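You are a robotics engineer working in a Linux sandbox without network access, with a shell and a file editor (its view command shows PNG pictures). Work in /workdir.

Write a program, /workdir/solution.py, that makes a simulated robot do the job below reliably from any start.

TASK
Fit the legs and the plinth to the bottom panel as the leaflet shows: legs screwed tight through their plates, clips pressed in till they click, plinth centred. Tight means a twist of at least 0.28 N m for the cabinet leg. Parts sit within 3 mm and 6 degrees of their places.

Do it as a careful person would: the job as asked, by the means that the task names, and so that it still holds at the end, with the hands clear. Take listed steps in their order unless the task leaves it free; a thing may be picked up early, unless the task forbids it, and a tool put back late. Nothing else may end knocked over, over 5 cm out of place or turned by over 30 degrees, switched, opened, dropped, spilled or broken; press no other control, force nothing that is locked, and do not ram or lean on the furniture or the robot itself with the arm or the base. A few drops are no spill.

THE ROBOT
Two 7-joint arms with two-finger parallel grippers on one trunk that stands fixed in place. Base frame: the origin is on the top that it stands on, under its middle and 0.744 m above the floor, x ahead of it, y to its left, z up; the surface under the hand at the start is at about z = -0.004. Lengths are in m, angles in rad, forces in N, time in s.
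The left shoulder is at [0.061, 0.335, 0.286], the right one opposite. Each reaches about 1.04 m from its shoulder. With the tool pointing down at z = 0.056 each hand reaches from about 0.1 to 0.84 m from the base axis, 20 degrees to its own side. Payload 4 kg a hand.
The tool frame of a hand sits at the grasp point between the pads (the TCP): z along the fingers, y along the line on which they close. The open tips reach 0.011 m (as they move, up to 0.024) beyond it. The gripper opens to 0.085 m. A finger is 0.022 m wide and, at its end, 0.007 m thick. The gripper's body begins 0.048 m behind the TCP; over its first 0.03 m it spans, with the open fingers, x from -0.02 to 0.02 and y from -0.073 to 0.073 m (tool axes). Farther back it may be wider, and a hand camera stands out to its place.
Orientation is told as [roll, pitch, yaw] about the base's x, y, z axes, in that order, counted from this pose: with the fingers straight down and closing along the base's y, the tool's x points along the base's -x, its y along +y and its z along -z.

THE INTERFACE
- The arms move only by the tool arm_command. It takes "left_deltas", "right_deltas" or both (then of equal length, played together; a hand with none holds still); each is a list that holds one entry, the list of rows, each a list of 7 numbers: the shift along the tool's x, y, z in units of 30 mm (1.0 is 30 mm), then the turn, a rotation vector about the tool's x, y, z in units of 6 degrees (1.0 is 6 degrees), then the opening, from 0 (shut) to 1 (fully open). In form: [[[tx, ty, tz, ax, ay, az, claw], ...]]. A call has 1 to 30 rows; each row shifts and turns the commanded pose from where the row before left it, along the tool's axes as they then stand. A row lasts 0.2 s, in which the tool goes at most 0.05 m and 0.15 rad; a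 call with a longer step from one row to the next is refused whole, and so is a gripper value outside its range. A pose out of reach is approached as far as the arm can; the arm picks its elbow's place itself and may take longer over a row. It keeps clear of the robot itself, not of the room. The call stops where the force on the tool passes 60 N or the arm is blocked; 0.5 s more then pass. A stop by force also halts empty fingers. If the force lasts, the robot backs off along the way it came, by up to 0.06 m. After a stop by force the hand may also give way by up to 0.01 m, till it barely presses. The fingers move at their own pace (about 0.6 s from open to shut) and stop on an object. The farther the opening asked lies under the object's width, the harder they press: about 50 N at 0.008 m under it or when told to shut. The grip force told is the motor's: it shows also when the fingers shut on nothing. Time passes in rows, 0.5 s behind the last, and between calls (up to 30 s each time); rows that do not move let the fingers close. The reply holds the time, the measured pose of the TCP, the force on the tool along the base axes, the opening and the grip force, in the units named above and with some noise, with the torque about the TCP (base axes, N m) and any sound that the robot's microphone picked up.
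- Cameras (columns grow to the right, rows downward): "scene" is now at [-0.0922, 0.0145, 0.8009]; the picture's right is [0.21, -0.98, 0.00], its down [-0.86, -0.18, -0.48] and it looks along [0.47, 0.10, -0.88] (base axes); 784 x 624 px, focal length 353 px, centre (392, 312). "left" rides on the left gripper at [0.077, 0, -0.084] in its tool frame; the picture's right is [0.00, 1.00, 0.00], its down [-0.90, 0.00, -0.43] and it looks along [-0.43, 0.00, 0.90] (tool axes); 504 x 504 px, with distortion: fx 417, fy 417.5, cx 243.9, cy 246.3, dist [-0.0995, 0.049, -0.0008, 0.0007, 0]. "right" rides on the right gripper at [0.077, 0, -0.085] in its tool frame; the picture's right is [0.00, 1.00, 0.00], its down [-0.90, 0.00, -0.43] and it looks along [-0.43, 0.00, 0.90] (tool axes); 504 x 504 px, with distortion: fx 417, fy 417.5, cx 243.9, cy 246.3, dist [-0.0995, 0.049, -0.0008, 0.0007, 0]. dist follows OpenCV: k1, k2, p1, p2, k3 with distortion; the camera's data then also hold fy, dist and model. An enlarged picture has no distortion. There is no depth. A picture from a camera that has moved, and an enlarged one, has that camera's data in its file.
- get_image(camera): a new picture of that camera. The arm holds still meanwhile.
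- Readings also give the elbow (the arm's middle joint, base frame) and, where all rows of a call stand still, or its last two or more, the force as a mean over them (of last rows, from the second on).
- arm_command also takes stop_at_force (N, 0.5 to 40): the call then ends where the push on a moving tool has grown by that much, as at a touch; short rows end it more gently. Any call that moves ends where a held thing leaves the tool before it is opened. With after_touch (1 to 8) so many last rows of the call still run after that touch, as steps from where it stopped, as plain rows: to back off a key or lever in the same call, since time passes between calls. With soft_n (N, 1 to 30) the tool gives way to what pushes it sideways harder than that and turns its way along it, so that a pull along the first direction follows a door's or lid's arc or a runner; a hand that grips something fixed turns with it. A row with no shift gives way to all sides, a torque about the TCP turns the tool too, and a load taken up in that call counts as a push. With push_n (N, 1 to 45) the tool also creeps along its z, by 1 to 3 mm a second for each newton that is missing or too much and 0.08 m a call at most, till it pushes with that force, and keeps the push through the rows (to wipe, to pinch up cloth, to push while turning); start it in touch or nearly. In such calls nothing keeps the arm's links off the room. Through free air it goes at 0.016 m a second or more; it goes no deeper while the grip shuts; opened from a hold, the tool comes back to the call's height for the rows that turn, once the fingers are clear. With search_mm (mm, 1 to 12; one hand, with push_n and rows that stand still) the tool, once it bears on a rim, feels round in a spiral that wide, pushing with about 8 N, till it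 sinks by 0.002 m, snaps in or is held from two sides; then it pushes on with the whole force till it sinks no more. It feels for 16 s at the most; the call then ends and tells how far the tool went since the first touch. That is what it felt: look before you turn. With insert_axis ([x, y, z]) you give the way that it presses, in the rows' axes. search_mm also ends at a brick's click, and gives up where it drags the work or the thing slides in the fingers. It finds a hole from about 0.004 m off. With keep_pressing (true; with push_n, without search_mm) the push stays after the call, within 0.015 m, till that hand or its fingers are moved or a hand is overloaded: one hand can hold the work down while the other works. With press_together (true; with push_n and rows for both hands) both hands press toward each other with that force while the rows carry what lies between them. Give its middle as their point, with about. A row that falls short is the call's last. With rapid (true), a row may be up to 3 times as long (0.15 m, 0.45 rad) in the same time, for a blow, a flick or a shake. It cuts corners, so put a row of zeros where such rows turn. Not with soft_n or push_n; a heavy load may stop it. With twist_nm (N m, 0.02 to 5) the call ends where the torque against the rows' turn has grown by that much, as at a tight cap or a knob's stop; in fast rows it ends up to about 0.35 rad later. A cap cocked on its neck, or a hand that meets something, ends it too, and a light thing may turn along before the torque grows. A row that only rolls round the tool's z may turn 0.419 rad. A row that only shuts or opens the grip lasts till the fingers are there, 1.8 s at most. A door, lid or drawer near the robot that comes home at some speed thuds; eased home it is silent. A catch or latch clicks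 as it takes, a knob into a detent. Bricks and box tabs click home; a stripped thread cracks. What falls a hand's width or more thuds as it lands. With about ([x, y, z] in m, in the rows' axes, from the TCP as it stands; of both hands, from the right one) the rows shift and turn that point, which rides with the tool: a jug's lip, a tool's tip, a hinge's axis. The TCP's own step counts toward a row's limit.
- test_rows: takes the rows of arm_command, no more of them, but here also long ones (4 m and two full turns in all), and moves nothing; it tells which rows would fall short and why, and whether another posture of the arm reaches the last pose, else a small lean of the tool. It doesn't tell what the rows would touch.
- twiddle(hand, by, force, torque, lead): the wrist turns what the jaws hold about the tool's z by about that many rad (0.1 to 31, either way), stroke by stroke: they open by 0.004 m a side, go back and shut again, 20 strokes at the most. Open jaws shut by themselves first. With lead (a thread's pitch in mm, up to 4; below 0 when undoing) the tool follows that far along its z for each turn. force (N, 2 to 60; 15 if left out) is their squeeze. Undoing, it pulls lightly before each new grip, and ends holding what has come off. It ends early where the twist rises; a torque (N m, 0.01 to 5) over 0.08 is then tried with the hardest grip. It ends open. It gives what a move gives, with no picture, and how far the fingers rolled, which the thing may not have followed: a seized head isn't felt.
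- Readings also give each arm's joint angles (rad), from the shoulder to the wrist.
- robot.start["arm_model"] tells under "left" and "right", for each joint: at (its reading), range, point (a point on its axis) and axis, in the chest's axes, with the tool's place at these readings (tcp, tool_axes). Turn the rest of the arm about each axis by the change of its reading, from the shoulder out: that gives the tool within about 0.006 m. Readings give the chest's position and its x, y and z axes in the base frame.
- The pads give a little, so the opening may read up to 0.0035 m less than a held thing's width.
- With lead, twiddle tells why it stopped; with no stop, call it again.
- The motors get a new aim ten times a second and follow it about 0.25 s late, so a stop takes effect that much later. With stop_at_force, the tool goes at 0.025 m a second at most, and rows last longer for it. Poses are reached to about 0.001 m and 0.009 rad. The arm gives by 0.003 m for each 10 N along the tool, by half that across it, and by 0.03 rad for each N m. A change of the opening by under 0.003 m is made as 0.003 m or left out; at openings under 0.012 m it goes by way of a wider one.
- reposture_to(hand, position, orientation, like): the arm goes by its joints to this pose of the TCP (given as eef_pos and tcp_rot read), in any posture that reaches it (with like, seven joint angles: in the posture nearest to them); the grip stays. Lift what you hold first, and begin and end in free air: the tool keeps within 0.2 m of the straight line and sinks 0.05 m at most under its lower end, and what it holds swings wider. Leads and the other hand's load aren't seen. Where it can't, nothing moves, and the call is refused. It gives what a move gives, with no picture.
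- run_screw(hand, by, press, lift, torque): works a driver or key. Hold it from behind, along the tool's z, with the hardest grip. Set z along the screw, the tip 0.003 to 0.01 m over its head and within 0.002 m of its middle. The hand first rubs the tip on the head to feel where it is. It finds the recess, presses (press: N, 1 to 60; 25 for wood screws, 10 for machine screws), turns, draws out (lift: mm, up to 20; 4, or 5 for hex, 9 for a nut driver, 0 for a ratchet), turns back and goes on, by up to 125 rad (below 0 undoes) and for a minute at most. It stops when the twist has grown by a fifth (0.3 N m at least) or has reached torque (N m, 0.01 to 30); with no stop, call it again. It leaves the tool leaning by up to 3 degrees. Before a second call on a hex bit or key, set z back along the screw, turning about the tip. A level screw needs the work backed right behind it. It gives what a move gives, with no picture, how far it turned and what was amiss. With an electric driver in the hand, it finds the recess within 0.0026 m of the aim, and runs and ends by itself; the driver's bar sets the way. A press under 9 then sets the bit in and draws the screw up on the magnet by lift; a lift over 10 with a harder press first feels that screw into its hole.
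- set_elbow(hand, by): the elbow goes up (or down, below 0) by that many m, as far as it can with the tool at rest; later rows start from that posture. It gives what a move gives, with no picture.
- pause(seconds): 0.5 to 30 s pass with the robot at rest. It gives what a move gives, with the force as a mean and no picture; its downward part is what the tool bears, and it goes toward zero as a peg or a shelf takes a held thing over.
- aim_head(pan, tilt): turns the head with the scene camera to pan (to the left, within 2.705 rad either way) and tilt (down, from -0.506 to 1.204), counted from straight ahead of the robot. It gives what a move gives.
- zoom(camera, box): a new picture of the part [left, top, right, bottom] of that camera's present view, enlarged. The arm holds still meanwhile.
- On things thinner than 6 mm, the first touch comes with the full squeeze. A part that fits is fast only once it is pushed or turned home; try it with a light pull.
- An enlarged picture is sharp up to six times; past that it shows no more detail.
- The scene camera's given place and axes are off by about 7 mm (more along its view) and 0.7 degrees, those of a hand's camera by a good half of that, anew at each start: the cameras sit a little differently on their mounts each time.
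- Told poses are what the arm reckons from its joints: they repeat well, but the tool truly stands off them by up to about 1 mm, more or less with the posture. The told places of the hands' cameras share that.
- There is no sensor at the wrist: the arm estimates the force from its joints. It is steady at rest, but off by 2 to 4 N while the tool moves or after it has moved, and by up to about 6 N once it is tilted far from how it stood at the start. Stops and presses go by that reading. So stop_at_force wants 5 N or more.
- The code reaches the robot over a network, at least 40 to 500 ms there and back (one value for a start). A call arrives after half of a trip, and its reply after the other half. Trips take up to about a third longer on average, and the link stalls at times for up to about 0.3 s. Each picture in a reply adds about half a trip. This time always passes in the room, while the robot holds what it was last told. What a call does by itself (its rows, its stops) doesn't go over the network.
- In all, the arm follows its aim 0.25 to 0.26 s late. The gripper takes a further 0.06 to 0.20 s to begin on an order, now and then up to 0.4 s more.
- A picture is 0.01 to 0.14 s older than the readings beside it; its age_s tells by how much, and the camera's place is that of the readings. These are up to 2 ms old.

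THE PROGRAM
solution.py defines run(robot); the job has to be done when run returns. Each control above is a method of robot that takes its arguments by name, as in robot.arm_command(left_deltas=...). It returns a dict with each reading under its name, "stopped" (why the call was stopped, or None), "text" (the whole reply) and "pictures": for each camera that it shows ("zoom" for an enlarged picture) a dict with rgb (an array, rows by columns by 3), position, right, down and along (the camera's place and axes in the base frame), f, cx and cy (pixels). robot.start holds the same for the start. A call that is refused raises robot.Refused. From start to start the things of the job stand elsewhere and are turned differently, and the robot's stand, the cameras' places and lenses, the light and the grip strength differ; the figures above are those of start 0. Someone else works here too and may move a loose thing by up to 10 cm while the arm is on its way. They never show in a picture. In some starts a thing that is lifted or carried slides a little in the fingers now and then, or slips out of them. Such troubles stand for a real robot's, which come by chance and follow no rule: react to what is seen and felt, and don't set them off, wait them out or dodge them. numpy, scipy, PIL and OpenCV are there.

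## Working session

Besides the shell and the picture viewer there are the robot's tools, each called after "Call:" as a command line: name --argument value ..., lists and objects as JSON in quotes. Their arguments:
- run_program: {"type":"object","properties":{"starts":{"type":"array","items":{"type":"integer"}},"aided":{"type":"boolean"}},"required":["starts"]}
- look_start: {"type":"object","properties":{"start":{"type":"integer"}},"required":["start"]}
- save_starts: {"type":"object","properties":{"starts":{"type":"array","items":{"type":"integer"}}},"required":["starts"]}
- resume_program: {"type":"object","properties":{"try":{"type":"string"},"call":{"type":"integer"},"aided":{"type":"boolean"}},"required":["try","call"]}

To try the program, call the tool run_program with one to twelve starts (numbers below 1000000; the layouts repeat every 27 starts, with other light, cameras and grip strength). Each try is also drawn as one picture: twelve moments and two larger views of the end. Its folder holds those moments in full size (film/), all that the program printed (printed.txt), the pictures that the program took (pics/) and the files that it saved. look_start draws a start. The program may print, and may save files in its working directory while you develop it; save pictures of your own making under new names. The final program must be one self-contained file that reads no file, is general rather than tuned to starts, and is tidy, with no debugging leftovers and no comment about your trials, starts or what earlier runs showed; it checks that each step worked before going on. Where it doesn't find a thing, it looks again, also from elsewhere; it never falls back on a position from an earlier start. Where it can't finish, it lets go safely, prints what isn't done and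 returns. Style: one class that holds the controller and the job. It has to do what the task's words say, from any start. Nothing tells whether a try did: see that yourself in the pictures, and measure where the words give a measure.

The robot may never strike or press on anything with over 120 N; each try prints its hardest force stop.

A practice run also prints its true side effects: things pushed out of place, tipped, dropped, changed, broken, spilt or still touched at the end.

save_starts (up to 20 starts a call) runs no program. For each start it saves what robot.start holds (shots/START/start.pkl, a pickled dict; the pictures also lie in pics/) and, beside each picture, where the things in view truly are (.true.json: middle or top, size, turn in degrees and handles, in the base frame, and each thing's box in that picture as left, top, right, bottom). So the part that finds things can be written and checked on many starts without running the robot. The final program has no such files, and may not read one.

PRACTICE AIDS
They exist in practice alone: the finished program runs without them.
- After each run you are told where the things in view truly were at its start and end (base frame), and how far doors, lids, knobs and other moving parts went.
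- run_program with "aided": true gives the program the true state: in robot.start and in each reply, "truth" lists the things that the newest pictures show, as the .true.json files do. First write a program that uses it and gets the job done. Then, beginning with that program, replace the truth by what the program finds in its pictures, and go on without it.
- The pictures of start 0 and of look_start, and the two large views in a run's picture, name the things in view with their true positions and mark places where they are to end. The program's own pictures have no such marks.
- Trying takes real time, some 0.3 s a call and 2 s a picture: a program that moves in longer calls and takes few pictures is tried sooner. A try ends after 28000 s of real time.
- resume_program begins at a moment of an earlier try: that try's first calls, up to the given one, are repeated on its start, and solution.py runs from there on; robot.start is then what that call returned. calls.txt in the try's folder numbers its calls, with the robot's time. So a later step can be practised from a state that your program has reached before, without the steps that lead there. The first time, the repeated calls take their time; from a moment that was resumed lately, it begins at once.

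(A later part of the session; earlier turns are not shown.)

View /workdir/tmp/m0.png

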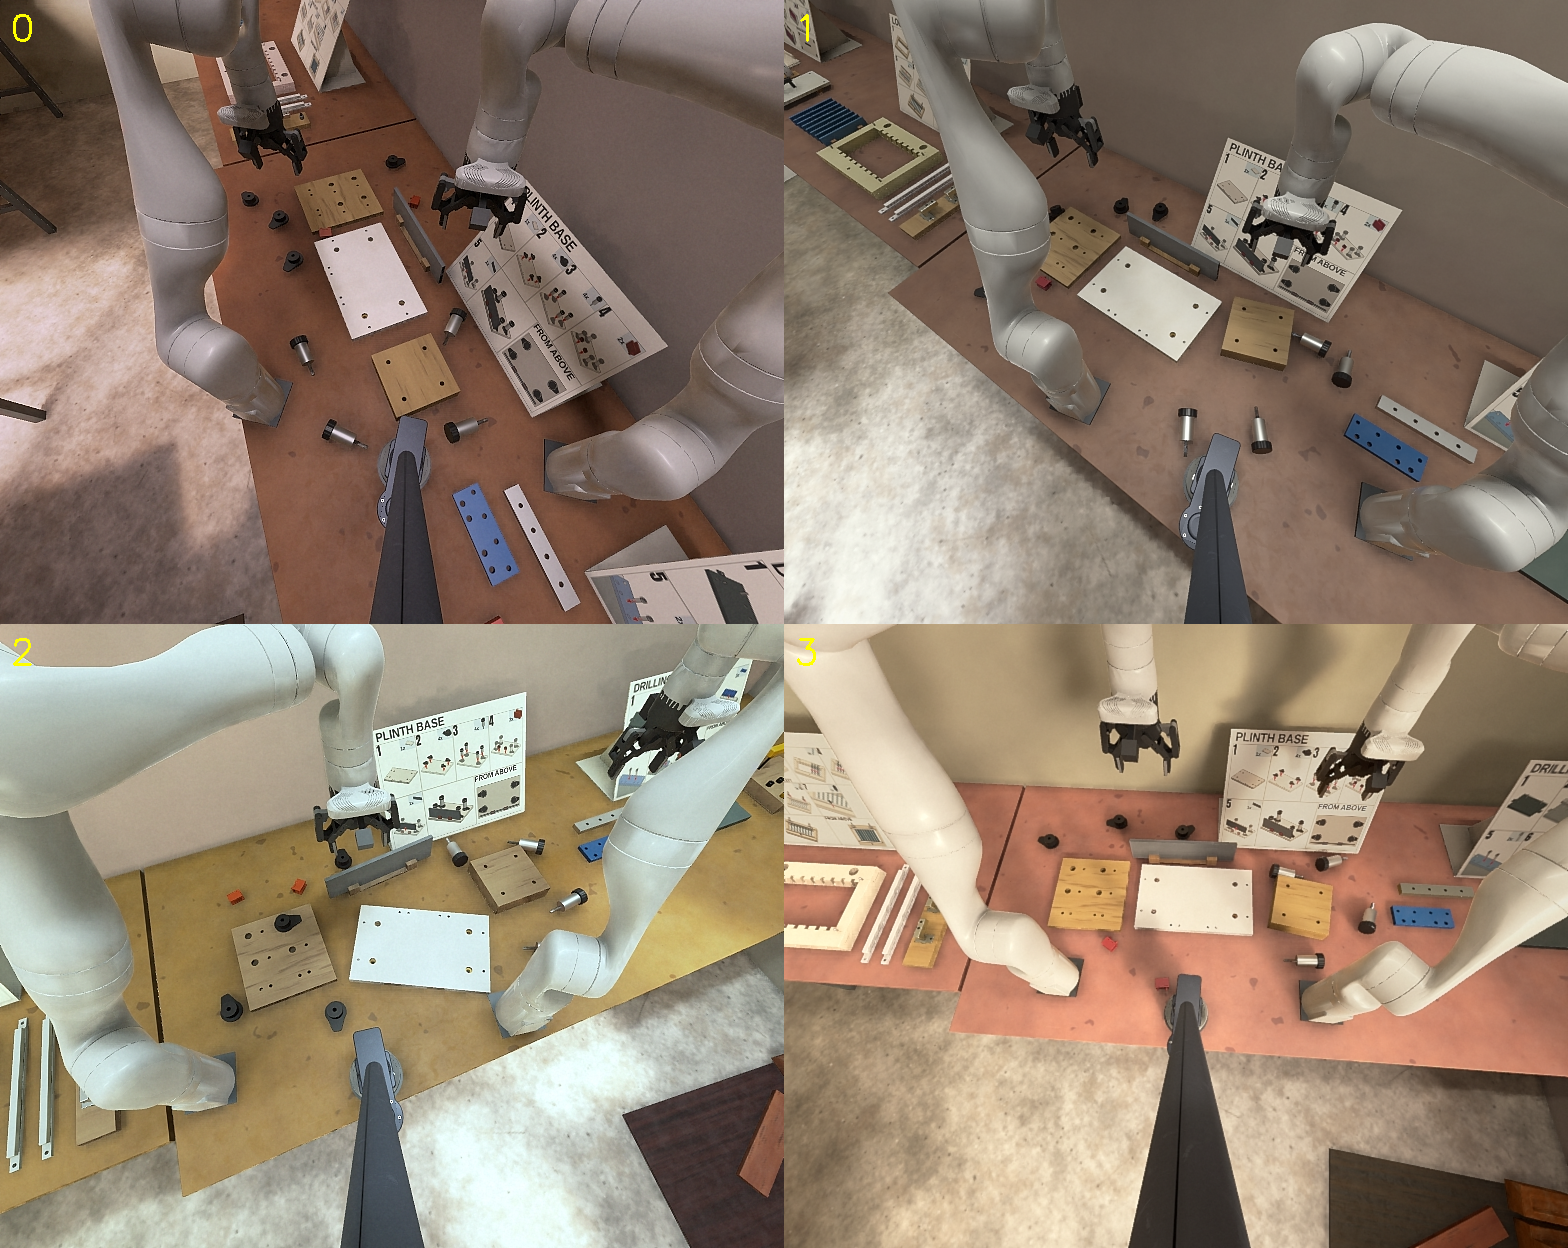

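View /workdir/tmp/m1.png

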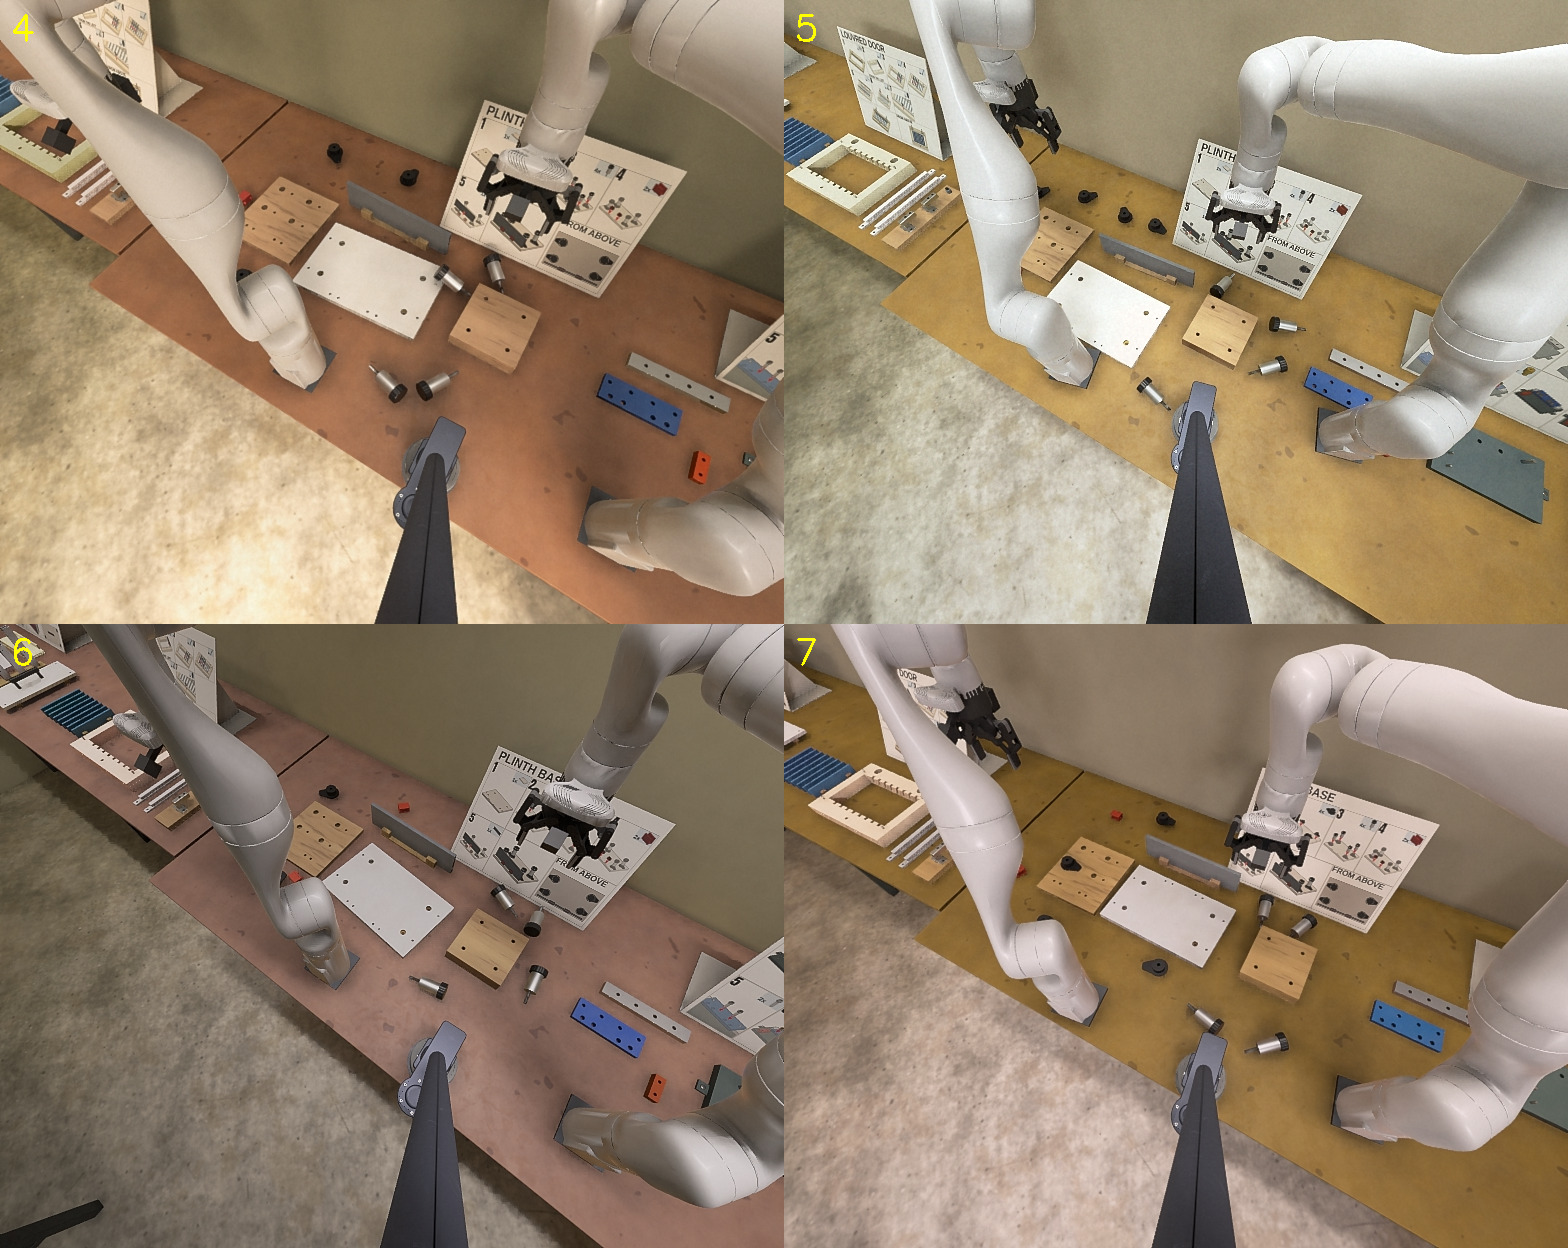

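View /workdir/tmp/m5.png

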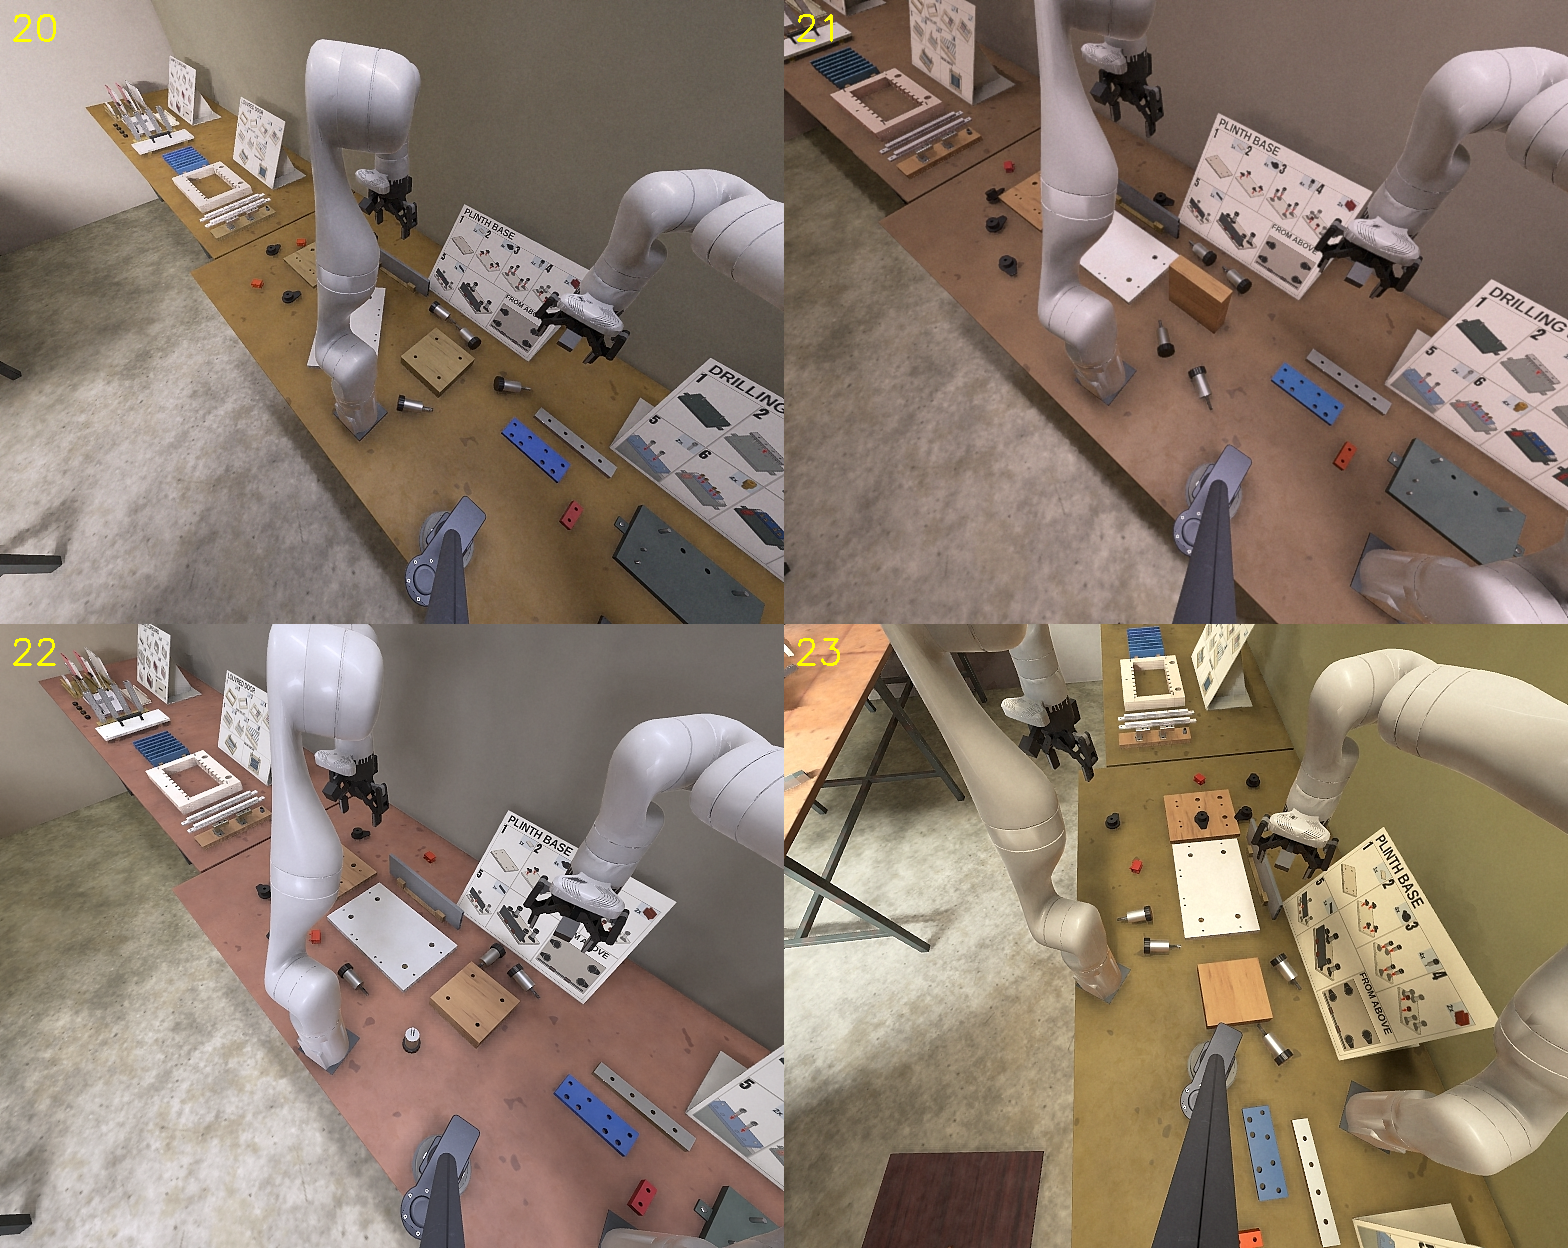

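```bash
cd /workdir && cat > solution.py <<'E'
import numpy as np
def run(robot):
    print([m for m in dir(robot) if not m.startswith('_')])
    print(robot.start.keys())
    if 'truth' in robot.start: print(robot.start['truth'])
    r=robot.zoom(camera='scene', box=[365,60,540,235])
    print(r['text']); print({k:(v if k!='rgb' else v.shape) for k,v in r['pictures']['zoom'].items()})
    r=robot.zoom(camera='scene', box=[375,95,455,175])
    r=robot.zoom(camera='scene', box=[450,65,530,145])
    r=robot.zoom(camera='scene', box=[385,150,465,230])
    r=robot.zoom(camera='scene', box=[455,135,535,215])
    r=robot.zoom(camera='scene', box=[340,250,500,390])
    r=robot.get_image(camera='right')
    print(r.keys())
E
```

```text
(no output)
```

Call:
run_program --starts '[2]' --aided true

```text
start 2: the program ran to its end; ended at 1 s after 7 calls; force stops 0; side effects: none; picture: runs/003_start2/film.png
truly, at the start (base frame, m): bottom panel middle [0.259, -0.166, 0.008], turned 71.0 degrees; leg plate middle [0.21, 0.286, 0.014], turned 20.0 degrees; leg plate middle [0.396, 0.139, 0.02], turned -81.0 degrees; leg plate middle [0.139, 0.06, 0.014], turned 176.0 degrees; leg plate middle [0.565, -0.025, 0.014], turned -1.0 degrees; plinth board middle [0.49, -0.116, 0.044], turned -75.0 degrees; cabinet leg middle [0.523, -0.327, 0.016], turned 29.0 degrees; cabinet leg middle [0.19, -0.448, 0.016], turned -4.0 degrees; cabinet leg middle [0.293, -0.552, 0.016], turned 134.0 degrees; cabinet leg middle [0.496, -0.525, 0.016], turned -30.0 degrees; plinth clip middle [0.508, 0.267, 0.009], turned -69.0 degrees; plinth clip middle [0.502, 0.104, 0.009], turned -32.0 degrees; plinth rest middle [0.49, -0.116, 0.013], turned -75.0 degrees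; bush plate middle [0.448, -0.754, 0.006], turned -81.0 degrees; leg holder middle [0.396, -0.433, 0.02], turned -81.0 degrees; jig fence middle [0.54, -0.795, 0.007], turned -81.0 degrees
truly, at the end (base frame, m): bottom panel middle [0.259, -0.166, 0.008], turned 71.0 degrees; leg plate middle [0.21, 0.286, 0.014], turned 20.0 degrees; leg plate middle [0.396, 0.139, 0.02], turned -81.0 degrees; leg plate middle [0.139, 0.06, 0.014], turned 176.0 degrees; leg plate middle [0.565, -0.025, 0.014], turned -1.0 degrees; plinth board middle [0.49, -0.116, 0.044], turned -75.0 degrees; cabinet leg middle [0.523, -0.327, 0.016], turned 29.0 degrees; cabinet leg middle [0.19, -0.448, 0.016], turned -4.0 degrees; cabinet leg middle [0.293, -0.552, 0.016], turned 134.0 degrees; cabinet leg middle [0.496, -0.525, 0.016], turned -30.0 degrees; plinth clip middle [0.508, 0.267, 0.009], turned -69.0 degrees; plinth clip middle [0.502, 0.104, 0.009], turned -32.0 degrees; plinth rest middle [0.49, -0.116, 0.013], turned -75.0 degrees; bush plate middle [0.448, -0.754, 0.006], turned -81.0 degrees; leg holder middle [0.396, -0.433, 0.02], turned -81.0 degrees; jig fence middle [0.54, -0.795, 0.007], turned -81.0 degrees
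6]}, {'name': 'leg plate', 'centre': [0.21, 0.286, 0.014], 'size': [0.067, 0.048, 0.028], 'yaw': 20.0, 'tilt': 0, 'foot_top_z': [0.0, 0.028]}, {'name': 'leg plate', 'centre': [0.396, 0.139, 0.02], 'size': [0.067, 0.048, 0.028], 'yaw': -81.0, 'tilt': 0, 'foot_top_z': [0.006, 0.034]}, {'name': 'leg plate', 'centre': [0.139, 0.06, 0.014], 'size': [0.067, 0.048, 0.028], 'yaw': 176.0, 'tilt': 0, 'foot_top_z': [0.0, 0.028]}, {'name': 'leg plate', 'centre': [0.565, -0.025, 0.014], 'size': [0.067, 0.048, 0.028], 'yaw': -1.0, 'tilt': 0, 'foot_top_z': [0.0, 0.028]}, {'name': 'plinth board', 'centre': [0.49, -0.116, 0.044], 'size': [0.3, 0.01, 0.076], 'yaw': -75.0, 'tilt': 0, 'foot_top_z': [0.006, 0.082]}, {'name': 'cabinet leg', 'centre': [0.523, -0.327, 0.016], 'size': [0.042, 0.042, 0.096], 'yaw': 29.0, 'tilt': 83, 'foot_top_z': [-0.011, 0.044]}, {'name': 'cabinet leg', 'centre': [0.19, -0.448, 0.016], 'size': [0.042, 0.042, 0.096], 'yaw': -4.0, 'tilt': 83, 'foot_top_z': [-0.018, 0.051]}, {'name': 'cabinet leg', 'centre': [0.293, -0.552, 0.016], 'size': [0.042, 0.042, 0.096], 'yaw': 134.0, 'tilt': 83, 'foot_top_z': [-0.012, 0.045]}, {'name': 'cabinet leg', 'centre': [0.496, -0.525, 0.016], 'size': [0.042, 0.042, 0.096], 'yaw': -30.0, 'tilt': 83, 'foot_top_z': [-0.015, 0.048]}, {'name': 'plinth clip', 'centre': [0.508, 0.267, 0.009], 'size': [0.034, 0.019, 0.031], 'yaw': -69.0, 'tilt': 90, 'foot_top_z': [0.0, 0.019]}, {'name': 'plinth clip', 'centre': [0.502, 0.104, 0.009], 'size': [0.034, 0.019, 0.031], 'yaw': -32.0, 'tilt': 90, 'foot_top_z': [0.0, 0.019]}, {'name': 'plinth rest', 'centre': [0.49, -0.116, 0.013], 'size': [0.2, 0.036, 0.026], 'yaw': -75.0, 'tilt': 0, 'foot_top_z': [0.0, 0.026]}, {'name': 'bush plate', 'centre': [0.448, -0.754, 0.006], 'size': [0.156, 0.056, 0.012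], 'yaw': -81.0, 'tilt': 0, 'foot_top_z': [0.0, 0.012]}, {'name': 'leg holder', 'centre': [0.396, -0.433, 0.02], 'size': [0.15, 0.15, 0.04], 'yaw': -81.0, 'tilt': 0, 'foot_top_z': [0.0, 0.04]}, {'name': 'jig fence', 'centre': [0.54, -0.795, 0.007], 'size': [0.2, 0.032, 0.014], 'yaw': -81.0, 'tilt': 0, 'foot_top_z': [0.0, 0.014]}]
3.57 times; it has an f, cx and cy of its own
{'position': array([-0.0942, -0.0149,  0.7992]), 'right': array([-0.2208, -0.9753,  0.    ]), 'down': array([-0.8655,  0.1959, -0.4611]), 'along': array([ 0.4497, -0.1018, -0.8874]), 'f': 1309.1, 'cx': 176.3, 'cy': 898.6, 'age_s': 0.052, 'rgb': (624, 784, 3)}
dict_keys(['stopped', 'text', 'taken', 'truth', 'pictures'])
```

Call:
look_start --start 2

```text
clock: 0.0
left_eef_pos: [0.3722, -0.057, 0.2781]
left_tcp_rot: [0.0, 0.0, -0.001]
left_force: [0.0, 0.0, 0.0]
left_wrist_torque: [0.0, 0.0, 0.0]
left_opening: 0.0852
left_grasp_force: 0.0
left_joint angles: [0.895, 0.471, 0.009, 1.333, -0.003, 1.337, 2.255]
left_elbow: [0.184, 0.184, 0.6612]
right_eef_pos: [0.4225, -0.636, 0.2969]
right_tcp_rot: [-0.002, -0.002, 0.0]
right_force: [0.0, 0.0, 0.0]
right_wrist_torque: [0.0, 0.0, 0.0]
right_opening: 0.0852
right_grasp_force: 0.1
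right_joint angles: [-0.483, 0.412, 0.337, 1.386, -0.136, 1.367, -2.318]
right_elbow: [0.2081, -0.4139, 0.671]
chest position: [-0.0, 0.0, 0.2855]
chest axes: [[1.0, 0.0, 0.0], [0.0, 1.0, 0.0], [0.0, 0.0, 1.0]]
head pan, tilt: [-0.223, 1.091]
pictures: runs/004_start2/pics/000_scene.png, runs/004_start2/pics/000_right.png, runs/004_start2/pics/000_left.png
```

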